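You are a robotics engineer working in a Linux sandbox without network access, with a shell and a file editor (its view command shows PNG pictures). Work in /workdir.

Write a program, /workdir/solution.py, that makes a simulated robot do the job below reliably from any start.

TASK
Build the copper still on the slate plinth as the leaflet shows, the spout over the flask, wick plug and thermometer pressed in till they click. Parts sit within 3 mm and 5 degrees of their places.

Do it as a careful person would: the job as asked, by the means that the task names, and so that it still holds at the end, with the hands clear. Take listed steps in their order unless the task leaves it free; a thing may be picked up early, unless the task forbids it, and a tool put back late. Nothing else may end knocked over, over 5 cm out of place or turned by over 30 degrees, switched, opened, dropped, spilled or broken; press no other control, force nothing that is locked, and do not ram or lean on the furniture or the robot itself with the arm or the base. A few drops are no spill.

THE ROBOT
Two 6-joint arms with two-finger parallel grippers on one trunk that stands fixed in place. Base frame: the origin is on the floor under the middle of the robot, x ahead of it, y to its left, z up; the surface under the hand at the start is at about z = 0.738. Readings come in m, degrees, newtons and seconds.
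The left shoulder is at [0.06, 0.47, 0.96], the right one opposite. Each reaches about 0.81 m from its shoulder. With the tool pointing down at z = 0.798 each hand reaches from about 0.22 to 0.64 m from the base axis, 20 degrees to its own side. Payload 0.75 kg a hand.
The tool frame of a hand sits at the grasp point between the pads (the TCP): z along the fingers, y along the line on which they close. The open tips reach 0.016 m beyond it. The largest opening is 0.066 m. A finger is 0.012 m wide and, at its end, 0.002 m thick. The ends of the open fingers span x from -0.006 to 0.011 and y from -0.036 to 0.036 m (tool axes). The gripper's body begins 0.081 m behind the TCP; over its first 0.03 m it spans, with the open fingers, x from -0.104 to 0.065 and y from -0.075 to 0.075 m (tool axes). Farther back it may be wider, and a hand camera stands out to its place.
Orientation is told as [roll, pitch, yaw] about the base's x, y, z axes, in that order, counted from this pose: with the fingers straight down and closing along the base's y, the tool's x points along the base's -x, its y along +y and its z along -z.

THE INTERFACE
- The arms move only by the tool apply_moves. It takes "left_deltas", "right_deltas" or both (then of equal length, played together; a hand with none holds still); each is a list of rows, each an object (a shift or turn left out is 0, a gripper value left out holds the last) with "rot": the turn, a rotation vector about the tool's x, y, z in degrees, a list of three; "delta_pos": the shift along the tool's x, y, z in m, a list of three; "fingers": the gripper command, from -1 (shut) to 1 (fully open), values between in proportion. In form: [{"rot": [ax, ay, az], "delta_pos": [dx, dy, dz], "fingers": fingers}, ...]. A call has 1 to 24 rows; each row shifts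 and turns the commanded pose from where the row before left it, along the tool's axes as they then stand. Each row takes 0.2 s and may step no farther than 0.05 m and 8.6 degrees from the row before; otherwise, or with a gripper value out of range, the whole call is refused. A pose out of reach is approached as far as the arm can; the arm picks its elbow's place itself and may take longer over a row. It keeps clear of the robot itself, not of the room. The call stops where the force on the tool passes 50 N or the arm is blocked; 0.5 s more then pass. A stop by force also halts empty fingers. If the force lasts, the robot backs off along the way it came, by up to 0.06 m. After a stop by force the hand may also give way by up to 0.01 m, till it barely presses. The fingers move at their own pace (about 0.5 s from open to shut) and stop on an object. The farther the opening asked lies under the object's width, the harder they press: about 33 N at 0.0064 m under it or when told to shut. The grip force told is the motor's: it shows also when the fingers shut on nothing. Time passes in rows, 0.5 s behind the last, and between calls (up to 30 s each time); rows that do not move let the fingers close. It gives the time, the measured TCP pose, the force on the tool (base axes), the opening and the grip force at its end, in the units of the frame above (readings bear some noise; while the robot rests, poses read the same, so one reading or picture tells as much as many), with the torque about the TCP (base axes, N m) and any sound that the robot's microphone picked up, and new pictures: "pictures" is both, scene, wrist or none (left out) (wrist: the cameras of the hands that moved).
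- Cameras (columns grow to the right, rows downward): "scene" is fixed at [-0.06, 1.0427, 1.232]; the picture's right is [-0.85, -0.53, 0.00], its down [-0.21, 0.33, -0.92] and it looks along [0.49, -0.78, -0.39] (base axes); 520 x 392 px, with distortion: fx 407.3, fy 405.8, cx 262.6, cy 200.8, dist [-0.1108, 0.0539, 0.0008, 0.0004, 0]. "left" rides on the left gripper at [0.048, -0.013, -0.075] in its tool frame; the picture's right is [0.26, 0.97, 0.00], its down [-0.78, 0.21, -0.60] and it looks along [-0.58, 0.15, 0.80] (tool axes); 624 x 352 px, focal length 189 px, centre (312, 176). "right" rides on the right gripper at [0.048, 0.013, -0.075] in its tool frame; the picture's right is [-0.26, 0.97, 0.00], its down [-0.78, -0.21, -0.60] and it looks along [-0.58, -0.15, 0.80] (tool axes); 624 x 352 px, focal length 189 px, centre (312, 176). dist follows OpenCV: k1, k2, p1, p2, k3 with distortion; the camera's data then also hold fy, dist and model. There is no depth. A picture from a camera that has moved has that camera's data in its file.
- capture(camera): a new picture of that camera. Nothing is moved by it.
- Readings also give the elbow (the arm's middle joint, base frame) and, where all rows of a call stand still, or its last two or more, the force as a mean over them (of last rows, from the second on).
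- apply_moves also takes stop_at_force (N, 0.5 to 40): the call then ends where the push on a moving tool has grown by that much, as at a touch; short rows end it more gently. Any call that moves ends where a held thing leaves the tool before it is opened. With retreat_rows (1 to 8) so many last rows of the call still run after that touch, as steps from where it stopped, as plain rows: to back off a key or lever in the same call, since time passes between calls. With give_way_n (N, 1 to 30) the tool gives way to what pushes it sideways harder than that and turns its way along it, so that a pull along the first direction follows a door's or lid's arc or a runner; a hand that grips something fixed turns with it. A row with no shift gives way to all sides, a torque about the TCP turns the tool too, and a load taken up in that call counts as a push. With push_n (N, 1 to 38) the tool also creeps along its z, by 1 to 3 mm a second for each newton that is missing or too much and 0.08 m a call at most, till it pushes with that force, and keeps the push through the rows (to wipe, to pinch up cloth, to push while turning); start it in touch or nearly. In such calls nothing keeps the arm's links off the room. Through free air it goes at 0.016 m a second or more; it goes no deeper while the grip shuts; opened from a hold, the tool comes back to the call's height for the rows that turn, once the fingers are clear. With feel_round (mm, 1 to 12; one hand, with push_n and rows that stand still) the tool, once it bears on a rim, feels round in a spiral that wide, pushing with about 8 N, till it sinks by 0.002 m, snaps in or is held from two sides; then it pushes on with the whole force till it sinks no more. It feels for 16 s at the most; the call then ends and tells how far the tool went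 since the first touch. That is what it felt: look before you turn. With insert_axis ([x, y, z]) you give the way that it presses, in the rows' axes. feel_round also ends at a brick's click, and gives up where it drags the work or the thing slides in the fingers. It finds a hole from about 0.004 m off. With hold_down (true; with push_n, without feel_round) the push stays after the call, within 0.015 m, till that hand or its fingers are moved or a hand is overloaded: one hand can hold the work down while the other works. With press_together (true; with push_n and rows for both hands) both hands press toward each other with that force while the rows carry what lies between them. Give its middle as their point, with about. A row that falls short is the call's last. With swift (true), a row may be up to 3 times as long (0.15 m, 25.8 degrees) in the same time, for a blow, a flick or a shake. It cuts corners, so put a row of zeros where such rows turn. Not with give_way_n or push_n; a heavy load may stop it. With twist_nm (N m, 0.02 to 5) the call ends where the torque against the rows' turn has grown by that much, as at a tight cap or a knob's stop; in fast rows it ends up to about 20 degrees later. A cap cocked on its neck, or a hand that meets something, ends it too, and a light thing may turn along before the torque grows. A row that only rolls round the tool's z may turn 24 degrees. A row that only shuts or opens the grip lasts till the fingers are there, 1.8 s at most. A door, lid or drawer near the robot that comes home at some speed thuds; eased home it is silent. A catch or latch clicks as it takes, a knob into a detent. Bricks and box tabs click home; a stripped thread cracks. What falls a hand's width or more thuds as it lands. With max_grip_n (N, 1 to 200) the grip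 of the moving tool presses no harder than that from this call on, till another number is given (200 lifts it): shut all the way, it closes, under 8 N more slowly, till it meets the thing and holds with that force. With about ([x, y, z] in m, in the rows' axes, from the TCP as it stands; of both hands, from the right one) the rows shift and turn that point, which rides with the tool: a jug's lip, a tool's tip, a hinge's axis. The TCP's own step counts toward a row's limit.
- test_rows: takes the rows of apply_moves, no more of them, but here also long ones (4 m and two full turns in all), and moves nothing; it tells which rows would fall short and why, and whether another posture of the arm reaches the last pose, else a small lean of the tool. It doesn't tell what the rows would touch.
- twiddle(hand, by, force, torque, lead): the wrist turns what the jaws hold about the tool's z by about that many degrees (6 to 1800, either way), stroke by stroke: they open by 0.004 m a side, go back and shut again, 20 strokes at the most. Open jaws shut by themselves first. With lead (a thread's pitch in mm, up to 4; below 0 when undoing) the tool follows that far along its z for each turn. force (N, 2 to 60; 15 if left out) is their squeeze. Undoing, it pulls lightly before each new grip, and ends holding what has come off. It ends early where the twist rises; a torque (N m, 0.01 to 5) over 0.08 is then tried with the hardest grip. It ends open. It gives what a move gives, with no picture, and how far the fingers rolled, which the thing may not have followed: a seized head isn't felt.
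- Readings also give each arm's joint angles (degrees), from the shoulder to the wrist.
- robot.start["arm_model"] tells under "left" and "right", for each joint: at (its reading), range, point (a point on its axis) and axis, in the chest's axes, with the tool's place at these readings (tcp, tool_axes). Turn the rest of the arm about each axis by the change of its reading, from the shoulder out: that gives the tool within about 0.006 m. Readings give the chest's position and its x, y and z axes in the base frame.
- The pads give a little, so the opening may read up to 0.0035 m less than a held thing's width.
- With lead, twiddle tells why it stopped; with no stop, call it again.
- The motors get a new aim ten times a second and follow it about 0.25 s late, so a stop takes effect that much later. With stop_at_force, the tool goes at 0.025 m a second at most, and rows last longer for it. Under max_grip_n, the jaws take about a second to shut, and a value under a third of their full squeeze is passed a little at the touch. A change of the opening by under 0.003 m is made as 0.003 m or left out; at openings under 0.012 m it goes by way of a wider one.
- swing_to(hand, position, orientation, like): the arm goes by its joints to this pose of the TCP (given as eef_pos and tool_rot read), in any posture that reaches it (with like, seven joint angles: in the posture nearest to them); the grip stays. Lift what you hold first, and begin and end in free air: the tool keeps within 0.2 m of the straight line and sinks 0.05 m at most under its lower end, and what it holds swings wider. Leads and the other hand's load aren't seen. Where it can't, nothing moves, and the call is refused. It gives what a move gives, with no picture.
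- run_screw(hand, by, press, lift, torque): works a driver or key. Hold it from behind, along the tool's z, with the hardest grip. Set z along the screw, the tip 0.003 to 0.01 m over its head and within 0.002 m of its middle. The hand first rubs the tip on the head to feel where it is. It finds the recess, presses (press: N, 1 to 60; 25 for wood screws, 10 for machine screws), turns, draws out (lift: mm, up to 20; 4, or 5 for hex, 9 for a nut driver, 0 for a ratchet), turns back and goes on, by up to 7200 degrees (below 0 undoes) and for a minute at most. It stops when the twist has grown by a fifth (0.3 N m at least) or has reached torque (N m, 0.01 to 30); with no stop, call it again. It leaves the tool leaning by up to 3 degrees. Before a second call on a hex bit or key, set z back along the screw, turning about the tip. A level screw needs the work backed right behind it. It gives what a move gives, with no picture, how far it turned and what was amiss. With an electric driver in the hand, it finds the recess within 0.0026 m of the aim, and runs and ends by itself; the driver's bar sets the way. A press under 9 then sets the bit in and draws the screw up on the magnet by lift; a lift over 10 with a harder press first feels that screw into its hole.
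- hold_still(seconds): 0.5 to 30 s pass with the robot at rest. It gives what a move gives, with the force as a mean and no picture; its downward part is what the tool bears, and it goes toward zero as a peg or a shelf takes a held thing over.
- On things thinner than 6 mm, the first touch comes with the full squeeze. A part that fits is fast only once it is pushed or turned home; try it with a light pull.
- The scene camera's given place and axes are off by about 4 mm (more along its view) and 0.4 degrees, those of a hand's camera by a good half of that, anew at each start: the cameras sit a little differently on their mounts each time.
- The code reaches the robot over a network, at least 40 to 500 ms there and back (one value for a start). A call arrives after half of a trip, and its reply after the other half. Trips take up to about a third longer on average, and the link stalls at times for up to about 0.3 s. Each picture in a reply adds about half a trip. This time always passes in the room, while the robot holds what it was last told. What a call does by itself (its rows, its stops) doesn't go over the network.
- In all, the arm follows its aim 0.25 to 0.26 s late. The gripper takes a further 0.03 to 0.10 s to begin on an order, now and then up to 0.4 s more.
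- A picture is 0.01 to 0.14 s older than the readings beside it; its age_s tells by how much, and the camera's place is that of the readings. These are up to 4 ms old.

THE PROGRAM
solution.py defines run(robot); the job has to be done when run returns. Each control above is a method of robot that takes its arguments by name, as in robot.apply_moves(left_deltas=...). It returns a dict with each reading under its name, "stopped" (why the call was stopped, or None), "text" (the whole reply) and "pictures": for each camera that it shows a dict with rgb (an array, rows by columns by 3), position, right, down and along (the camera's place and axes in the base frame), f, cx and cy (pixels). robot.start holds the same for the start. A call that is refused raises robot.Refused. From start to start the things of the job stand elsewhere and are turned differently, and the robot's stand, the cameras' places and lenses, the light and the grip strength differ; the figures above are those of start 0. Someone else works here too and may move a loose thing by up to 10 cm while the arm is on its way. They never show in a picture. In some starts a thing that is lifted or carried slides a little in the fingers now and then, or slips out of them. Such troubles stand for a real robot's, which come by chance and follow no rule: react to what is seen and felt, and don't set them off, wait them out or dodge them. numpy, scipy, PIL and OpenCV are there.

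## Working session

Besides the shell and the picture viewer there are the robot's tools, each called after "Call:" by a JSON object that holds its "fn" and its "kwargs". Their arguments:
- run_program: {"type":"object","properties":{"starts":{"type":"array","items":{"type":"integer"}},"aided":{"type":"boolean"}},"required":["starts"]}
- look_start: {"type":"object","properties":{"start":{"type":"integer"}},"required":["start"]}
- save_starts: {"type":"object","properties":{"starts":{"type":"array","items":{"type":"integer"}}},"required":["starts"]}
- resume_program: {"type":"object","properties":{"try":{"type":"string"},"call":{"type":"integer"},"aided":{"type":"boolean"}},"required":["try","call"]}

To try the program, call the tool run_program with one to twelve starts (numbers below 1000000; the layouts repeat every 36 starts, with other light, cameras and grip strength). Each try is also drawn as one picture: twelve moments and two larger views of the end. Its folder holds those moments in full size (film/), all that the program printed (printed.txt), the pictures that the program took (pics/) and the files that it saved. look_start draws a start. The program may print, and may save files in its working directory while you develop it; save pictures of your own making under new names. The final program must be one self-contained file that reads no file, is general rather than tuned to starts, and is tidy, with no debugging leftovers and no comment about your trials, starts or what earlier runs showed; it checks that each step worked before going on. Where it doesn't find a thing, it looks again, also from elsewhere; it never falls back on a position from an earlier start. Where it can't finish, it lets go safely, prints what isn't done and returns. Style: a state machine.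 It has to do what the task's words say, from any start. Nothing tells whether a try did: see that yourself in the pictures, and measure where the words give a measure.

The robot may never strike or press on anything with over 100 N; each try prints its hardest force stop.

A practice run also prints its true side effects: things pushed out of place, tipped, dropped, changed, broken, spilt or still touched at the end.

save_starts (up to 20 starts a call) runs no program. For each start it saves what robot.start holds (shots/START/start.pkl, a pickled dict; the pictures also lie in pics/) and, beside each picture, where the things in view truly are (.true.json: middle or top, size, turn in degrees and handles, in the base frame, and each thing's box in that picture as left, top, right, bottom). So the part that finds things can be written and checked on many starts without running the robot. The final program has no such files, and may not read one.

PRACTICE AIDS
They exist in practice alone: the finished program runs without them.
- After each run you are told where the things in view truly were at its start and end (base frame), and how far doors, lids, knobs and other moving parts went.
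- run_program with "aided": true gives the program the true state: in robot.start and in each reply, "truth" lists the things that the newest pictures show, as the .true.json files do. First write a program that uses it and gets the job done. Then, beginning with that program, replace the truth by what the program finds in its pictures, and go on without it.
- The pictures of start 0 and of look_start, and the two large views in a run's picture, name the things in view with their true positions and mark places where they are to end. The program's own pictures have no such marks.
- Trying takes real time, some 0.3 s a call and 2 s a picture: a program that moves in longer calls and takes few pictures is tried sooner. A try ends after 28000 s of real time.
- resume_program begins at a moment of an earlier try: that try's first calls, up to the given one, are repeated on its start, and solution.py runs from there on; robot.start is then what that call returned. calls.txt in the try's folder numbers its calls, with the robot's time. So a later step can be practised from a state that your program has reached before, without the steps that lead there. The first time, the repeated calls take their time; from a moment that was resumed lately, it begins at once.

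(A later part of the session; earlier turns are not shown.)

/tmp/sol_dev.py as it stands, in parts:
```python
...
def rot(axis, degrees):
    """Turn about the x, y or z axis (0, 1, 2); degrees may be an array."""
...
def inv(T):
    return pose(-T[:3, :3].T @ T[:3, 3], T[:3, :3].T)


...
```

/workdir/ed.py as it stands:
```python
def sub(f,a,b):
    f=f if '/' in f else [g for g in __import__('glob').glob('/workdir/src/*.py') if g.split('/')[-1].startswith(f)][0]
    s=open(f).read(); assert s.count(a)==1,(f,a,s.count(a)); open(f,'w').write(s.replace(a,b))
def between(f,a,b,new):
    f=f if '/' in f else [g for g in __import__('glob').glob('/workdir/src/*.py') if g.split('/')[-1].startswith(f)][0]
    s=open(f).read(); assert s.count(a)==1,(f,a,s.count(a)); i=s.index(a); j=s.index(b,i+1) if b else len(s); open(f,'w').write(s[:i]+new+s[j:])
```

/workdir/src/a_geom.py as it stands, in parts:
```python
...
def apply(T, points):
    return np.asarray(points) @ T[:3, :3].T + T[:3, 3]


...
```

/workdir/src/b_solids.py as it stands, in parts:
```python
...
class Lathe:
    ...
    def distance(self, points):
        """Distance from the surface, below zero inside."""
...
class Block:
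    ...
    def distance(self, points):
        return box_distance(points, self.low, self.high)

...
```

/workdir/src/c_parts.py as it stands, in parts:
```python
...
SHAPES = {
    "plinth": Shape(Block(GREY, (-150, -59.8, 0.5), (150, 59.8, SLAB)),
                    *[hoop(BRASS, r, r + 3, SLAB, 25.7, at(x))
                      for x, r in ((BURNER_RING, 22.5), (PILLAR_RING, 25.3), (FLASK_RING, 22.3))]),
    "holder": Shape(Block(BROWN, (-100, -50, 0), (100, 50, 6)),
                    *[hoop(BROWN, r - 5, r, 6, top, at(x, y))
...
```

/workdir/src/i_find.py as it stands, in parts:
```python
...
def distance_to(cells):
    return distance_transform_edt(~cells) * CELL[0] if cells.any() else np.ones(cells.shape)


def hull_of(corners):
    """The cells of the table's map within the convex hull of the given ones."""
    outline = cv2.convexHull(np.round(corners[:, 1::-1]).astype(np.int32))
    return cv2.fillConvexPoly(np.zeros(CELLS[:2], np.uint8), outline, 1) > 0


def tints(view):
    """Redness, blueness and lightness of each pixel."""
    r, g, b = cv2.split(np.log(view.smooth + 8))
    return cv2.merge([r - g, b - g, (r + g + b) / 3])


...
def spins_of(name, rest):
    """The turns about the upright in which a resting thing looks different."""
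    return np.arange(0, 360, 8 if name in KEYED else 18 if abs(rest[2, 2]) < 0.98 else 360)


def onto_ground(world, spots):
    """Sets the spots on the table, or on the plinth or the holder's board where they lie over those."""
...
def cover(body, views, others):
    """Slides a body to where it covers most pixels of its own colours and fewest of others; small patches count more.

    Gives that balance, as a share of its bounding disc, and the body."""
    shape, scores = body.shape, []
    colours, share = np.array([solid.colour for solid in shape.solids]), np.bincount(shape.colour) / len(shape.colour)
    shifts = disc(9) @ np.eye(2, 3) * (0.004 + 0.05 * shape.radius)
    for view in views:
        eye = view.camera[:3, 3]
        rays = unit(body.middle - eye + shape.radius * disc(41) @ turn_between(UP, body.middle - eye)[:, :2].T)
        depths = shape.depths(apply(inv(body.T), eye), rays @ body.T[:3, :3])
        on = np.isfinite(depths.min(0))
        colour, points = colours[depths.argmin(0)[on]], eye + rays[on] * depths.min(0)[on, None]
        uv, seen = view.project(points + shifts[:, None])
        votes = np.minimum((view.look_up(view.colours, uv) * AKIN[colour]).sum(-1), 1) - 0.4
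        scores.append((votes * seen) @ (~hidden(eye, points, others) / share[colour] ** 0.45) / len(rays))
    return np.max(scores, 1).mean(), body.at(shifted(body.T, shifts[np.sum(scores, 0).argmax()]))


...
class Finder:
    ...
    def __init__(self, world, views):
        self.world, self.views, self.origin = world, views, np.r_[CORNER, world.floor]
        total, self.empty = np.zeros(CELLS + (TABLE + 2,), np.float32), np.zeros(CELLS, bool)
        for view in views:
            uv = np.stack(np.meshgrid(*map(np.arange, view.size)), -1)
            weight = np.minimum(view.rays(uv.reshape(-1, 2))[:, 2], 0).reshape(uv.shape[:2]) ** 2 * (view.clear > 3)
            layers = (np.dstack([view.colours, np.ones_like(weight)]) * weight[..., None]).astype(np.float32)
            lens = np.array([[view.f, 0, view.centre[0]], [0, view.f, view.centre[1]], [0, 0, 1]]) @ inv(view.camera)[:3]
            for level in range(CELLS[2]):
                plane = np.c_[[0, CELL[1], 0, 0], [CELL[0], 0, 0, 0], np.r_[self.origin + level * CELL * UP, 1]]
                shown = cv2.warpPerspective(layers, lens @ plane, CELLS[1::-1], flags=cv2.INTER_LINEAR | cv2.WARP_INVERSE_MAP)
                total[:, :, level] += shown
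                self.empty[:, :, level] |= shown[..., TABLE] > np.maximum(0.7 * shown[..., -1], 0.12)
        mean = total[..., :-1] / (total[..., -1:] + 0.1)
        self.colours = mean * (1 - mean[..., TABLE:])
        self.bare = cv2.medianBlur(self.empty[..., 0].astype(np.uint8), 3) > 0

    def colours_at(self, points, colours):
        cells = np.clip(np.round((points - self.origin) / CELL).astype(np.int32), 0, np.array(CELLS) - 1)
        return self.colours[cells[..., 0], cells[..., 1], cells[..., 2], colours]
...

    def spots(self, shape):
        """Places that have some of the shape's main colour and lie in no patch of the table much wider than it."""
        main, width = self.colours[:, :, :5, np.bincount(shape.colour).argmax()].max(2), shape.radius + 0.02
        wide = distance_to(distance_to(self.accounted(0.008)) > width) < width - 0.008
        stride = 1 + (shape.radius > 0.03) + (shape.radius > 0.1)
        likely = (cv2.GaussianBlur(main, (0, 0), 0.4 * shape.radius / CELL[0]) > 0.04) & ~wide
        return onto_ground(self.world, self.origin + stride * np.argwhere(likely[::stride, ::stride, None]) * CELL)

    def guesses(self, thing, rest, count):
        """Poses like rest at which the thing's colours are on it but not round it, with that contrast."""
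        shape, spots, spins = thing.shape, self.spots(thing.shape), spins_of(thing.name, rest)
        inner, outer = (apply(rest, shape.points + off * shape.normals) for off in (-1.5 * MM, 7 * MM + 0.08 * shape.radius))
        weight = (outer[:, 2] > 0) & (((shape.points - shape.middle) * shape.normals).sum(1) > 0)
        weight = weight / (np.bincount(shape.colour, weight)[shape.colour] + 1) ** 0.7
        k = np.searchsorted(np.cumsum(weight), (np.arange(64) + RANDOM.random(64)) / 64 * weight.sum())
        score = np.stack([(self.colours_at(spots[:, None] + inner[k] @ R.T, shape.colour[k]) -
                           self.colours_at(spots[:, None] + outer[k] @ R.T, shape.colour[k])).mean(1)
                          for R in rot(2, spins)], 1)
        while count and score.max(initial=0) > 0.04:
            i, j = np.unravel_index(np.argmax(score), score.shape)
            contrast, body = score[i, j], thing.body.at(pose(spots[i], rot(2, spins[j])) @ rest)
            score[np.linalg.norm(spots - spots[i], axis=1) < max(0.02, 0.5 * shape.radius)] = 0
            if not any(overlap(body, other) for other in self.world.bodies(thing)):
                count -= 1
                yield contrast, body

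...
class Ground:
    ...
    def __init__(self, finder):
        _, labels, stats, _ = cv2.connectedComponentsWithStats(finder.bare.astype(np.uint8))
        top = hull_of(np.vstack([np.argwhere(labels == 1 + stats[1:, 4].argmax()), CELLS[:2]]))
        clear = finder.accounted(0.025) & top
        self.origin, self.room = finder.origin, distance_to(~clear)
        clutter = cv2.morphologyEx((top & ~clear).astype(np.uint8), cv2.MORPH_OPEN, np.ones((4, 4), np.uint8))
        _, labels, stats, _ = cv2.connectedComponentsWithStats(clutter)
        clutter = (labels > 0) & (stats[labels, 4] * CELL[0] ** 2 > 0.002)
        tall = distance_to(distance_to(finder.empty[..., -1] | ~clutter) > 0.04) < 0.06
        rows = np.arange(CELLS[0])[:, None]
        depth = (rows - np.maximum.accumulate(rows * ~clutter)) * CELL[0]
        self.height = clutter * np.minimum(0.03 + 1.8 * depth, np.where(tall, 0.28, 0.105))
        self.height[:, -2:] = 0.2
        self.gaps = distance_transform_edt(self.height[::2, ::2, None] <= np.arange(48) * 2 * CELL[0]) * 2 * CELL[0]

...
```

```bash
cd /workdir && cat sv.py d2.py d4.py par.sh ed.py dev.py exp/truth.py exp/surveyrec.py t12.py; cat d10.py
```

```text
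from ov import *
def svload(k):
    D=pickle.load(open(glob.glob(f'/workdir/runs/*_start{k}/survey.pkl')[-1],'rb'))
    D['truth']={}; D['raw']={}
    for v in D['views']:
        v['pic']=pic(v); D['truth'].update(true_poses(v['truth'])); D['raw'].update({NAME.get(t['name'],t['name']):t for t in v['truth']})
    return D
STARTS=[38,39,41,42,43,46,52,53,55,57,60,67]
if __name__=='__main__':
    D=svload(sys.argv[1]); mont([label(v['pic']['rgb'][::-1,::-1,::-1].copy(),i) for i,v in enumerate(D['views'])],4,'v/o.png',.75)
from sv import *
class Rob:
    def __init__(s,D): s.start=D['start']
    def capture(s,camera): return {'pictures':{camera:s.pic}}
def replay(k,skip=()):
    D=svload(k); R=Rob(D); W=World(R); V=[]
    for i,v in enumerate(D['views']):
        for a,q,o in zip(W.arms,v['q'],v['opening']): a.q=q; a.opening=o; a.correct(0)
        arm=W.arms[v['hand']=='right']; R.pic=v['pic']
        if i%8==0: W.measure_mount(arm) or print('no mount',k,arm.hand)
        if i%8 not in skip: V.append(W.picture(arm))
    return D,W,V
def boot(W,V):
    o=[]
    for arm in W.arms[::-1]:
        vs=[v for v in V if v.arm is arm]; arm.hue=table_hue(vs,W.floor)
        for v in vs: judge_colours(v,W.floor)
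        o.append(anchor(W,vs))
    return o
if __name__=='__main__':
  for k in sys.argv[1:] or STARTS:
    t0=time.time(); D,W,V=replay(k); o=boot(W,V); T=W.things['plinth'].T; U=D['truth']['plinth']
    print(k,o,(T-U)[:3,3]*1e3,f'{angle_between(T[:3,0],U[:3,0]):.1f}',[a.bias.round(1) for a in W.arms],f'{time.time()-t0:.0f}s',flush=True)
from d2 import *
ORDER=['boiler','cooler','coil','pillar','dome','column','burner','holder','pipe','sieve','stove','flask','thermometer','wick']
if __name__=='__main__':
  for k in sys.argv[1:]:
    t0=time.time(); D,W,V=replay(k); assert all(boot(W,V)); o=[]; C=W.things['plinth'].T@inv(D['truth']['plinth'])
    for i,n in enumerate(ORDER):
        if i in (0,7):
            if i: W.review(V)
            F=Finder(W,V)
        if n=='pipe': W.put(W.things[n],W.things['holder'].T@PIPE_IN_HOLDER,scatter(1,.5)); continue
        R=F.finds(W.things[n],resting_poses(n)[:None if n in('wick','thermometer') else 1]); tb=C@D['truth'][n]; mid=apply(C,D['raw'][n]['centre'])
        o.append(n[:4]+' '+' '.join(('*' if np.linalg.norm(r.body.middle-mid)<.015 else '')+f'{r.contrast*100:.0f},{r.support*100:.0f}' for r in R[:2]))
        if R and R[0].merit>.12: W.put(W.things[n],R[0].body.T,scatter(3,.1,.2,3))
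    lost=W.review(V); G=Ground(Finder(W,V))
    print(k,f'{time.time()-t0:.0f}s','|'.join(o),[t.name for t in lost],flush=True)
    pickle.dump(({n:t.T for n,t in W.things.items() if t.known},[v.camera for v in V],W.table.T),open(f'/tmp/d4_{k}.pkl','wb'))
    pickle.dump([label(np.dstack([G.room*0,np.minimum(G.room*4000,200),G.height*850]).astype(np.uint8)[::-1,::-1].copy(),k)],open(f'/tmp/im_{k}.pkl','wb'))
#!/bin/bash
(python $1 38 39 41 42 43 46 > o1.txt 2>&1 &  python $1 52 53 55 57 60 67 > o2.txt 2>&1; wait); cat o1.txt o2.txt
def sub(f,a,b):
    f=f if '/' in f else [g for g in __import__('glob').glob('/workdir/src/*.py') if g.split('/')[-1].startswith(f)][0]
    s=open(f).read(); assert s.count(a)==1,(f,a,s.count(a)); open(f,'w').write(s.replace(a,b))
def between(f,a,b,new):
    f=f if '/' in f else [g for g in __import__('glob').glob('/workdir/src/*.py') if g.split('/')[-1].startswith(f)][0]
    s=open(f).read(); assert s.count(a)==1,(f,a,s.count(a)); i=s.index(a); j=s.index(b,i+1) if b else len(s); open(f,'w').write(s[:i]+new+s[j:])
# loads the program's pieces for offline work
import os; os.environ.setdefault('OMP_NUM_THREADS','1'); os.environ.setdefault('OPENBLAS_NUM_THREADS','1')
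import pickle,json,glob,time,sys
for f in sorted(glob.glob('/workdir/src/[a-z]_*.py')): exec(compile(open(f).read(),f,'exec'))
exec(open('/workdir/exp/truth.py').read())
from mont import mont
from lay import layout
np.set_printoptions(precision=2,suppress=True,linewidth=170)


NAME={'slate plinth':'plinth','brass burner':'burner','black stove ring':'stove','copper boiler':'boiler','brass sieve':'sieve','copper column':'column','onion dome':'dome','wooden pillar':'pillar','copper cooler':'cooler','cooling coil':'coil','receiving flask':'flask','swan neck pipe':'pipe','wick plug':'wick','round thermometer':'thermometer','pipe holder':'holder'}
def true_pose(t):
    n=NAME[t['name']]; c=np.array(t['centre'],float); R=rot(2,t['yaw'])
    if t['tilt']>8:
        R=R@rot(1,-t['tilt']); return pose(c-R[:,2]*t['size'][2]/2,R)
    c[2]-=t['size'][2]/2
    if n=='cooler': c-=R[:,0]*0.0225
    if n=='leaflet': c+=R[:,0]*0
    if n=='pipe': c-=R[:,0]*0.0595
    return pose(c,R)
def true_poses(things):
    P={NAME[t['name']]:true_pose(t) for t in things if t['name'] in NAME}
    return P
def full_layout(s):
    import glob,json
    P={}
    for k in (s%36,s%36+36,s%36+72,s):
        for f in glob.glob(f'/workdir/shots/{k}/pics/*.true.json'): P.update(true_poses(json.load(open(f))['things']))
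    z=P['plinth'][2,3]
    if 'holder' not in P: P['holder']=P['pipe']@at(59.5,-25,-12)
    return P

import pickle, os
def run(robot):
    W=World(robot); out=dict(start={k:v for k,v in robot.start.items() if k!='pictures'},views=[],mount={})
    enc=lambda p: dict(p,rgb=cv2.imencode('.png',p['rgb'])[1])
    for arm in W.arms:
        arm.grip(WIDEST); arm.follow([REST])
    for arm in W.arms:
        s=1 if arm.hand=='left' else -1
        for x,y,p in [(0.27,0.42,0),(0.40,0.42,0),(0.53,0.40,10),(0.53,0.20,15),(0.50,0.03,28),(0.38,0.02,12),(0.39,0.2,0),(0.27,0.16,0)]:
            g=np.array([x,s*y,.965]); h=heading(g-arm.shoulder)
            q=arm.solve_near(pose(g,rot(2,h)@rot(1,180-p)@rot(2,h+s*15)),REST); arm.follow([q])
            r=robot.capture(camera=arm.hand)
            out['views'].append(dict(hand=arm.hand,q=[a.q for a in W.arms],opening=[a.opening for a in W.arms],pic=enc(r['pictures'][arm.hand]),truth=r.get('truth')))
        arm.follow([REST])
    pickle.dump(out,open('survey.pkl','wb'))
from dev import *
class R:
    def __init__(s,k): s.start=pickle.load(open(f'shots/{k}/start.pkl','rb'))
def mk(s):
    W=World(R(s)); P=full_layout(s); W.table.local[2,3]=P['plinth'][2,3]
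    if 'leaflet' not in P: P['leaflet']=pose([.69,.42,P['plinth'][2,3]],rot(2,-90))
    for n,T in P.items(): W.put(W.things[n],T,scatter(1,1))
    return W
if __name__=='__main__':
  for s in map(int,sys.argv[1:]):
    W=mk(s); out=[]; t0=time.time()
    for st in STEPS:
        th=W.things[st.name]; o=''
        for k in range(3):
            try: leg=plan(W,st)
            except Trouble: o+='FAIL'; break
            p=180-math.degrees(math.atan2(leg.grip[:3,:3][2,0]*-1,leg.grip[2,2])); 
            o+=f'{leg.arm.hand[0].upper()}{wrap(p):.0f}({leg.cost:.0f})'
            W.put(th,leg.goal,scatter(1,1))
            if leg.final: break
        W.put(th,seat_pose(W,st),scatter(1,1)); out.append(f'{st.name[:4]}:{o}')
    print(s,' '.join(out),f'{time.time()-t0:.0f}s',flush=True)
from d7 import *
ims=[]
for a in sys.argv[1:]:
    s,n=a.split(':'); D,W,V,P=restore(s,[n]+(['thermometer'] if s=='41' else [])); F=Finder(W,V); mid=apply(D['C'],D['raw'][n]['centre'])
    for r in F.finds(W.things[n],resting_poses(n)[:None if n in('wick','thermometer') else 1])[:3]:
        v=nearest(V,r.body)[0]; h=60 if n=='cooler' else 30
        ims.append(label(crop(v,r.body.middle,h,180//h//2+(n=='cooler'),[r.body],gamma=.9)[:180,:180].copy(),f'{s} {r.contrast*100:.0f},{r.support*100:.0f} c{cover(r.body,nearest(V,r.body),W.bodies())[0]*100:.0f}'))
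    if n=='flask': print([(round(float(c),2),round(np.linalg.norm(b.middle-mid)*1e3)) for c,b in F.guesses(W.things[n],resting_poses(n)[0],25)])
mont(ims,9,'v/o.png')
```

```bash
cd /workdir && cp -r src old/src_ctx7a && cat d7.py ov.py mont.py lay.py; ls runs | tail -30; du -sh runs
```

```text
from d2 import *
def restore(s,without=()):
    D,W,V=replay(s); P,cams,tab=pickle.load(open(f'/tmp/d4_{s}.pkl','rb')); W.table.local=tab; D['C']=P['plinth']@inv(D['truth']['plinth'])
    for v,c in zip(V,cams): v.camera=c
    for n,T in P.items():
        if n not in without: W.put(W.things[n],T,scatter(1,1))
    for a in W.arms: a.hue=table_hue([v for v in V if v.arm is a],W.floor)
    for v in V: judge_colours(v,W.floor)
    return D,W,V,P
if __name__=='__main__':
  for s in sys.argv[1:]:
    D,W,V,P=restore(s,['wick']); F=Finder(W,V); t0=time.time(); sc,b=F.orient(Body('wick',SHAPES['wick'],P['wick']),resting_poses('wick'))
    f=lambda w:f'{angle_between(w[2].T[:3,2],UP):.0f}/{heading(w[2].T[:3,2]):.0f}({w[0]*100:.0f},{w[1]*100:.1f})'
    print(s,f'{time.time()-t0:.1f}s',*map(f,sorted(F.ways,key=lambda w:-w[0]-6*w[1])[:5]))
    pickle.dump([label(crop(v,b.middle,22,4,[b],gamma=.9),s) for v in F.nearest(b)[:3]],open(f'/tmp/im_{s}.pkl','wb'))
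from dev import *
def pic(l): return dict(l['pic'],rgb=cv2.imdecode(l['pic']['rgb'],1))
def looks(run): return [pickle.load(open(f,'rb')) for f in sorted(glob.glob(sorted(glob.glob(f'/workdir/runs/{run}')+glob.glob(f'/workdir/runs/{run}_*'))[0]+'/looks/*.pkl'))]
def mkview(l):
    v=View(pic(l),l['camera']); c=cv2.imdecode(l['clear'],0)
    v.clear=np.minimum(cv2.distanceTransform(c,cv2.DIST_L2,3),99); v.ridges*= (v.clear>3)[...,None]
    return v
def bodies(l): return [Body(n,SHAPES[n],T) for n,T in l['bodies'].items()]
def crop(v,point,half=50,k=5,bs=(),gamma=.7,dots=True):
    uv=v.pixels(apply(inv(v.camera),point)); x,y=np.round(uv).astype(int)
    pad=cv2.copyMakeBorder(v.rgb,400,400,400,400,cv2.BORDER_CONSTANT)
    x=int(np.clip(x,-300,900)); y=int(np.clip(y,-300,650))
    im=pad[y+400-half:y+400+half,x+400-half:x+400+half]
    im=cv2.resize((255*(im[:,:,::-1]/255.)**gamma).astype(np.uint8),None,fx=k,fy=k,interpolation=cv2.INTER_CUBIC)
    if dots:
      for b in bs:
        e=Edges(v,b,[o for o in bs if o is not b]); s=e.support(v)
        for (a,c),q in zip((e.uv-[x-half,y-half]+.5)*k-.5,s): cv2.circle(im,(int(round(a)),int(round(c))),1 if k>3 else 0,(255,255,0) if q>.4 else (255,0,255),-1)
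    return im[::-1,::-1].copy()
def label(im,t):
    cv2.putText(im,str(t),(3,14),0,.5,(0,255,255)); return im
if __name__=='__main__':
    run,name,half,k=sys.argv[1],sys.argv[2],int(sys.argv[3]),int(sys.argv[4]); ns=[int(a) for a in sys.argv[5:] if a.isdigit()]
    L=looks(run); ims=[]
    for l in L:
        if l['n'] in ns:
            v=mkview(l); bs=bodies(l); p=[b for b in bs if b.name==name][0].middle
            if 'both' in sys.argv: ims.append(label(crop(v,p,half,k,bs,dots=False),l['n']))
            ims.append(label(crop(v,p,half,k,bs,dots='raw' not in sys.argv),l['n']))
    mont(ims,max(1,1600//(2*half*k)),'v/o.png')
import sys,cv2,numpy as np
def mont(ims,cols,out,scale=1.0):
    ims=[cv2.resize(i,None,fx=scale,fy=scale,interpolation=cv2.INTER_CUBIC if scale>1 else cv2.INTER_AREA) for i in ims]
    h=max(i.shape[0] for i in ims);w=max(i.shape[1] for i in ims)
    W=np.zeros((h*((len(ims)+cols-1)//cols),w*cols,3),np.uint8)
    for k,i in enumerate(ims): W[(k//cols)*h:(k//cols)*h+i.shape[0],(k%cols)*w:(k%cols)*w+i.shape[1]]=i
    cv2.imwrite(out,W)
if __name__=='__main__':
    out,cols,scale=sys.argv[1],int(sys.argv[2]),float(sys.argv[3])
    ims=[]
    for f in sys.argv[4:]:
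        i=cv2.imread(f)
        if i.shape[1]==624: i=i[::-1,::-1].copy()
        cv2.putText(i,f.split('/')[-1][:-4],(3,12),0,0.4,(0,255,255));ims.append(i)
    mont(ims,cols,out,scale)
import json,glob,numpy as np
def layout(s):
    T={}
    for f in glob.glob(f'/workdir/shots/{s}/pics/*.true.json'):
        for t in json.load(open(f))['things']: T[t['name']]=t
    return T
008_start27
009_start30
010_start30
011_start30
012_start30
013_start18
014_start18
014_start9
015_start1
015_start2
015_start3
015_start4
016_start0
016_start12
016_start16
016_start25
016_start5
016_start9
017_start38
017_start39
017_start41
017_start42
017_start43
017_start46
017_start52
017_start53
017_start55
017_start57
017_start60
017_start67
732M	runs
```

View /workdir/start0/pics/000_right.png

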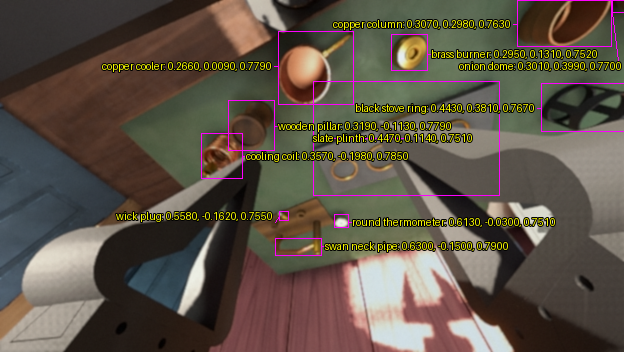

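```bash
cd /workdir && cat > /tmp/e.py <<'EOF'
from ed import *
sub('i','''        self.bare = cv2.medianBlur(self.empty[..., 0].astype(np.uint8), 3) > 0
''','''        self.bare = cv2.medianBlur(self.empty[..., 0].astype(np.uint8), 3) > 0
        labels, sizes = patches(self.bare)
        self.top = hull_of(np.vstack([np.argwhere(labels == 1 + sizes[1:, 2].argmax()), CELLS[:2]]))
''')
sub('i','''def tints(view):''','''def patches(cells):
    """The label of each cell's patch, and the extents and the area of each patch (m)."""
    _, labels, stats, _ = cv2.connectedComponentsWithStats(cells.astype(np.uint8))
    return labels, stats[:, 2:] * CELL[0] ** np.array([1, 1, 2])


def tints(view):''')
between('i','    def spots(self, shape):','    def guesses(','''    def spots(self, shape):
        """Places that have some of the shape's main colour, and how well what is round them suits a loose thing."""
        main, width = self.colours[:, :, :5, np.bincount(shape.colour).argmax()].max(2), shape.radius + 0.02
        accounted, plinth = self.accounted(0.008), self.world.things["plinth"]
        wide = distance_to(distance_to(accounted) > width) < width - 0.008
        likely = (cv2.GaussianBlur(main, (0, 0), 0.4 * shape.radius / CELL[0]) > 0.04) & ~wide & (distance_to(self.top) < 0.03)
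        labels, sizes = patches(self.top & ~accounted)
        long = distance_to((labels > 0) & (sizes[labels, :2].max(-1) > 3 * shape.radius + 0.04)) < 0.008
        stride = 1 + (shape.radius > 0.03) + (shape.radius > 0.1)
        cells = stride * np.argwhere(likely[::stride, ::stride, None])
        spots = onto_ground(self.world, self.origin + cells * CELL)
        odds = np.where(long[cells[:, 0], cells[:, 1]] & (shape.radius < 0.045), 0.45, 1.0)
        if plinth.known:
            odds[plinth.shape.distance(apply(inv(plinth.T), spots), -1.0) < 0.005] *= 0.6
        return spots, odds

''')
sub('i','''        shape, spots, spins = thing.shape, self.spots(thing.shape), spins_of(thing.name, rest)
''','''        shape, (spots, odds), spins = thing.shape, self.spots(thing.shape), spins_of(thing.name, rest)
''')
sub('i','''                          for R in rot(2, spins)], 1)
''','''                          for R in rot(2, spins)], 1) * odds[:, None]
''')
sub('i','''    return np.max(scores, 1).mean(), body''','''    return np.max(scores, 1).mean() - 0.7 * np.mean(scores), body''')
between('i','''        _, labels, stats, _ = cv2.connectedComponentsWithStats(finder.bare''','''        tall = ''','''        clear = finder.accounted(0.025) & finder.top
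        self.origin, self.room = finder.origin, distance_to(~clear)
        labels, sizes = patches(cv2.morphologyEx((finder.top & ~clear).astype(np.uint8), cv2.MORPH_OPEN, np.ones((4, 4), np.uint8)))
        clutter = (labels > 0) & (sizes[labels, 2] > 0.002)
''')
EOF
python /tmp/e.py 2>&1 || PYTHONPATH=. python /tmp/e.py; python -c "
from dev import *
print({n:round(s.radius,3) for n,s in SHAPES.items()})"; ./par.sh d4.py
```

```text
{'plinth': np.float64(0.164), 'holder': np.float64(0.118), 'burner': np.float64(0.027), 'flask': np.float64(0.04), 'pillar': np.float64(0.051), 'wick': np.float64(0.016), 'stove': np.float64(0.045), 'boiler': np.float64(0.05), 'sieve': np.float64(0.031), 'column': np.float64(0.038), 'dome': np.float64(0.042), 'cooler': np.float64(0.069), 'coil': np.float64(0.056), 'pipe': np.float64(0.082), 'thermometer': np.float64(0.023)}
38 29s boil *56,50 23,18|cool *34,48 32,19|coil *49,43 31,25|pill *27,52 26,21|dome *57,59 25,14|colu *22,49 22,33|burn *54,49 49,22|hold *39,60 28,35|siev *46,63 12,13|stov *34,55|flas *37,39 25,20|ther *44,50 42,29|wick *32,33 20,30 []
39 30s boil *53,55 25,18|cool *57,40 33,18|coil *53,43 33,25|pill *38,47 31,16|dome *53,59 46,21|colu *57,42 22,15|burn *53,51 21,11|hold *38,37 28,28|siev *23,52 24,19|stov *40,48 20,11|flas *53,37 34,13|ther *38,37 48,31|wick *40,23 15,31 ['wick']
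41 26s boil *46,51 27,22|cool 46,58 36,20|coil *53,50 41,22|pill *36,57 31,14|dome *51,53 46,22|colu *77,55 39,20|burn *51,54 43,23|hold *38,59 35,27|siev *32,63 20,13|stov *29,51 12,10|flas *18,54 17,11|ther 46,23 38,17|wick *47,32 18,19 []
42 26s boil *56,58 27,24|cool *65,57 36,22|coil *57,45 40,25|pill *43,56 28,24|dome *57,62 45,21|colu *64,53 54,17|burn *65,67 58,25|hold *41,51 32,30|siev *45,58 27,11|stov *35,54|flas *41,56 21,13|ther *40,53 41,24|wick *61,25 16,35 []
43 27s boil *49,57 27,25|cool *58,57 38,28|coil *53,55 37,29|pill *39,64 30,17|dome *65,68 48,23|colu *64,58 18,18|burn *54,63 44,24|hold *38,62 34,30|siev *41,61 24,39|stov *26,55 16,8|flas *40,42 20,16|ther *45,53 47,37|wick *44,32 15,31 []
46 27s boil *53,51 31,20|cool *57,52 50,25|coil *54,52 47,25|pill *34,62 32,16|dome *55,59 47,18|colu *65,44 22,17|burn *63,63 46,23|hold *39,53 *27,54|siev *48,55 18,15|stov *43,54 18,7|flas *38,47 30,12|ther *34,54 22,19|wick *54,39 17,22 []
52 28s boil *61,58 25,22|cool *55,39 42,17|coil *53,41 42,28|pill *34,52 29,20|dome *66,62 44,19|colu *70,60 37,29|burn *62,57 18,21|hold *32,44 37,28|siev *30,53 26,17|stov *37,58 13,10|flas *27,54 28,15|ther *41,48 50,26|wick *48,28 17,31 []
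53 30s boil *45,57 28,16|cool *47,34 37,22|coil *59,35 29,25|pill *35,36 22,18|dome *60,69 34,21|colu *43,46 54,20|burn *55,38 43,23|hold *40,39 32,18|siev *48,59 18,14|stov *45,56 12,12|flas *56,46 17,12|ther *29,42 38,22|wick 16,32 *26,21 []
55 27s boil *49,38 25,22|cool *56,50 43,21|coil *65,45 29,25|pill *47,56 23,19|dome *50,40 23,24|colu 21,49 *24,40|burn *56,56 50,21|hold *39,50 33,24|siev *47,57 17,15|stov *36,45 17,11|flas *43,24 27,12|ther 46,36 *30,43|wick *40,31 17,35 []
57 27s boil *52,48 25,18|cool *59,48 41,22|coil *56,48 39,30|pill *34,52 25,20|dome *63,55 45,13|colu *60,45 24,10|burn *52,61 37,20|hold *37,49 36,25|siev *25,56 16,17|stov *55,54 22,5|flas *57,37 44,16|ther *40,47 52,23|wick *47,30 16,32 []
60 26s boil *54,56 24,22|cool *62,43 38,19|coil 53,45 42,30|pill *28,23 26,21|dome *48,57 34,19|colu *60,48 28,13|burn 29,36 46,19|hold *38,46 28,17|siev *40,58 13,15|stov *44,46 28,17|flas *51,39 25,13|ther *43,48 46,24|wick *43,29 14,21 []
67 27s boil *51,55 29,26|cool *59,55 38,24|coil *67,48 40,26|pill *41,56 28,19|dome *55,48 51,22|colu *55,51 22,19|burn *61,62 17,18|hold *46,65 32,34|siev *24,54 30,10|stov *41,50 16,16|flas *55,54 19,26|ther *44,50 31,20|wick *51,45 22,31 []
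```

```bash
cd /workdir && free -g; python - <<'EOF'
import pickle,glob
for f in glob.glob('runs/01[46]*/log.pkl'):
    L=pickle.load(open(f,'rb'))
    for n,name,k,r in L:
        if 'heard' in r['text'] or r.get('stopped'):
            print(f,n,name,{a:b for a,b in r.items() if a in('heard','stopped','sound')},[l for l in r['text'].split('\n') if 'heard' in l])
print(L[5][3].keys())
EOF
```

```text
               total        used        free      shared  buff/cache   available
Mem:               3           0           3           0           0           3
Swap:              0           0           0
runs/014_start18/log.pkl 404 apply_moves {'stopped': None, 'heard': 'snap'} ['heard: snap']
runs/014_start18/log.pkl 898 apply_moves {'stopped': None, 'heard': 'snap'} ['heard: snap']
runs/016_start12/log.pkl 316 apply_moves {'stopped': 'stopped in row 1 (right hand): the force on the tool passed its limit at 55 N (the readings are from after the stop); the commanded pose is now the measured one'} []
runs/014_start9/log.pkl 269 apply_moves {'stopped': None, 'heard': 'thud'} ['heard: thud']
runs/016_start5/log.pkl 224 apply_moves {'stopped': 'stopped in row 6 (left hand): the held thing left the tool; the commanded pose is now the measured one'} []
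dict_keys(['stopped', 'text', 'time_s', 'left_eef_pos', 'left_tool_rot', 'left_ft_force', 'left_moment', 'left_grip_width', 'left_finger_force', 'left_joint angles', 'left_elbow', 'right_eef_pos', 'right_tool_rot', 'right_ft_force', 'right_moment', 'right_grip_width', 'right_finger_force', 'right_joint angles', 'right_elbow', "right joints allow a turn about the tool's z of", 'chest position', 'chest axes', 'truth'])
```

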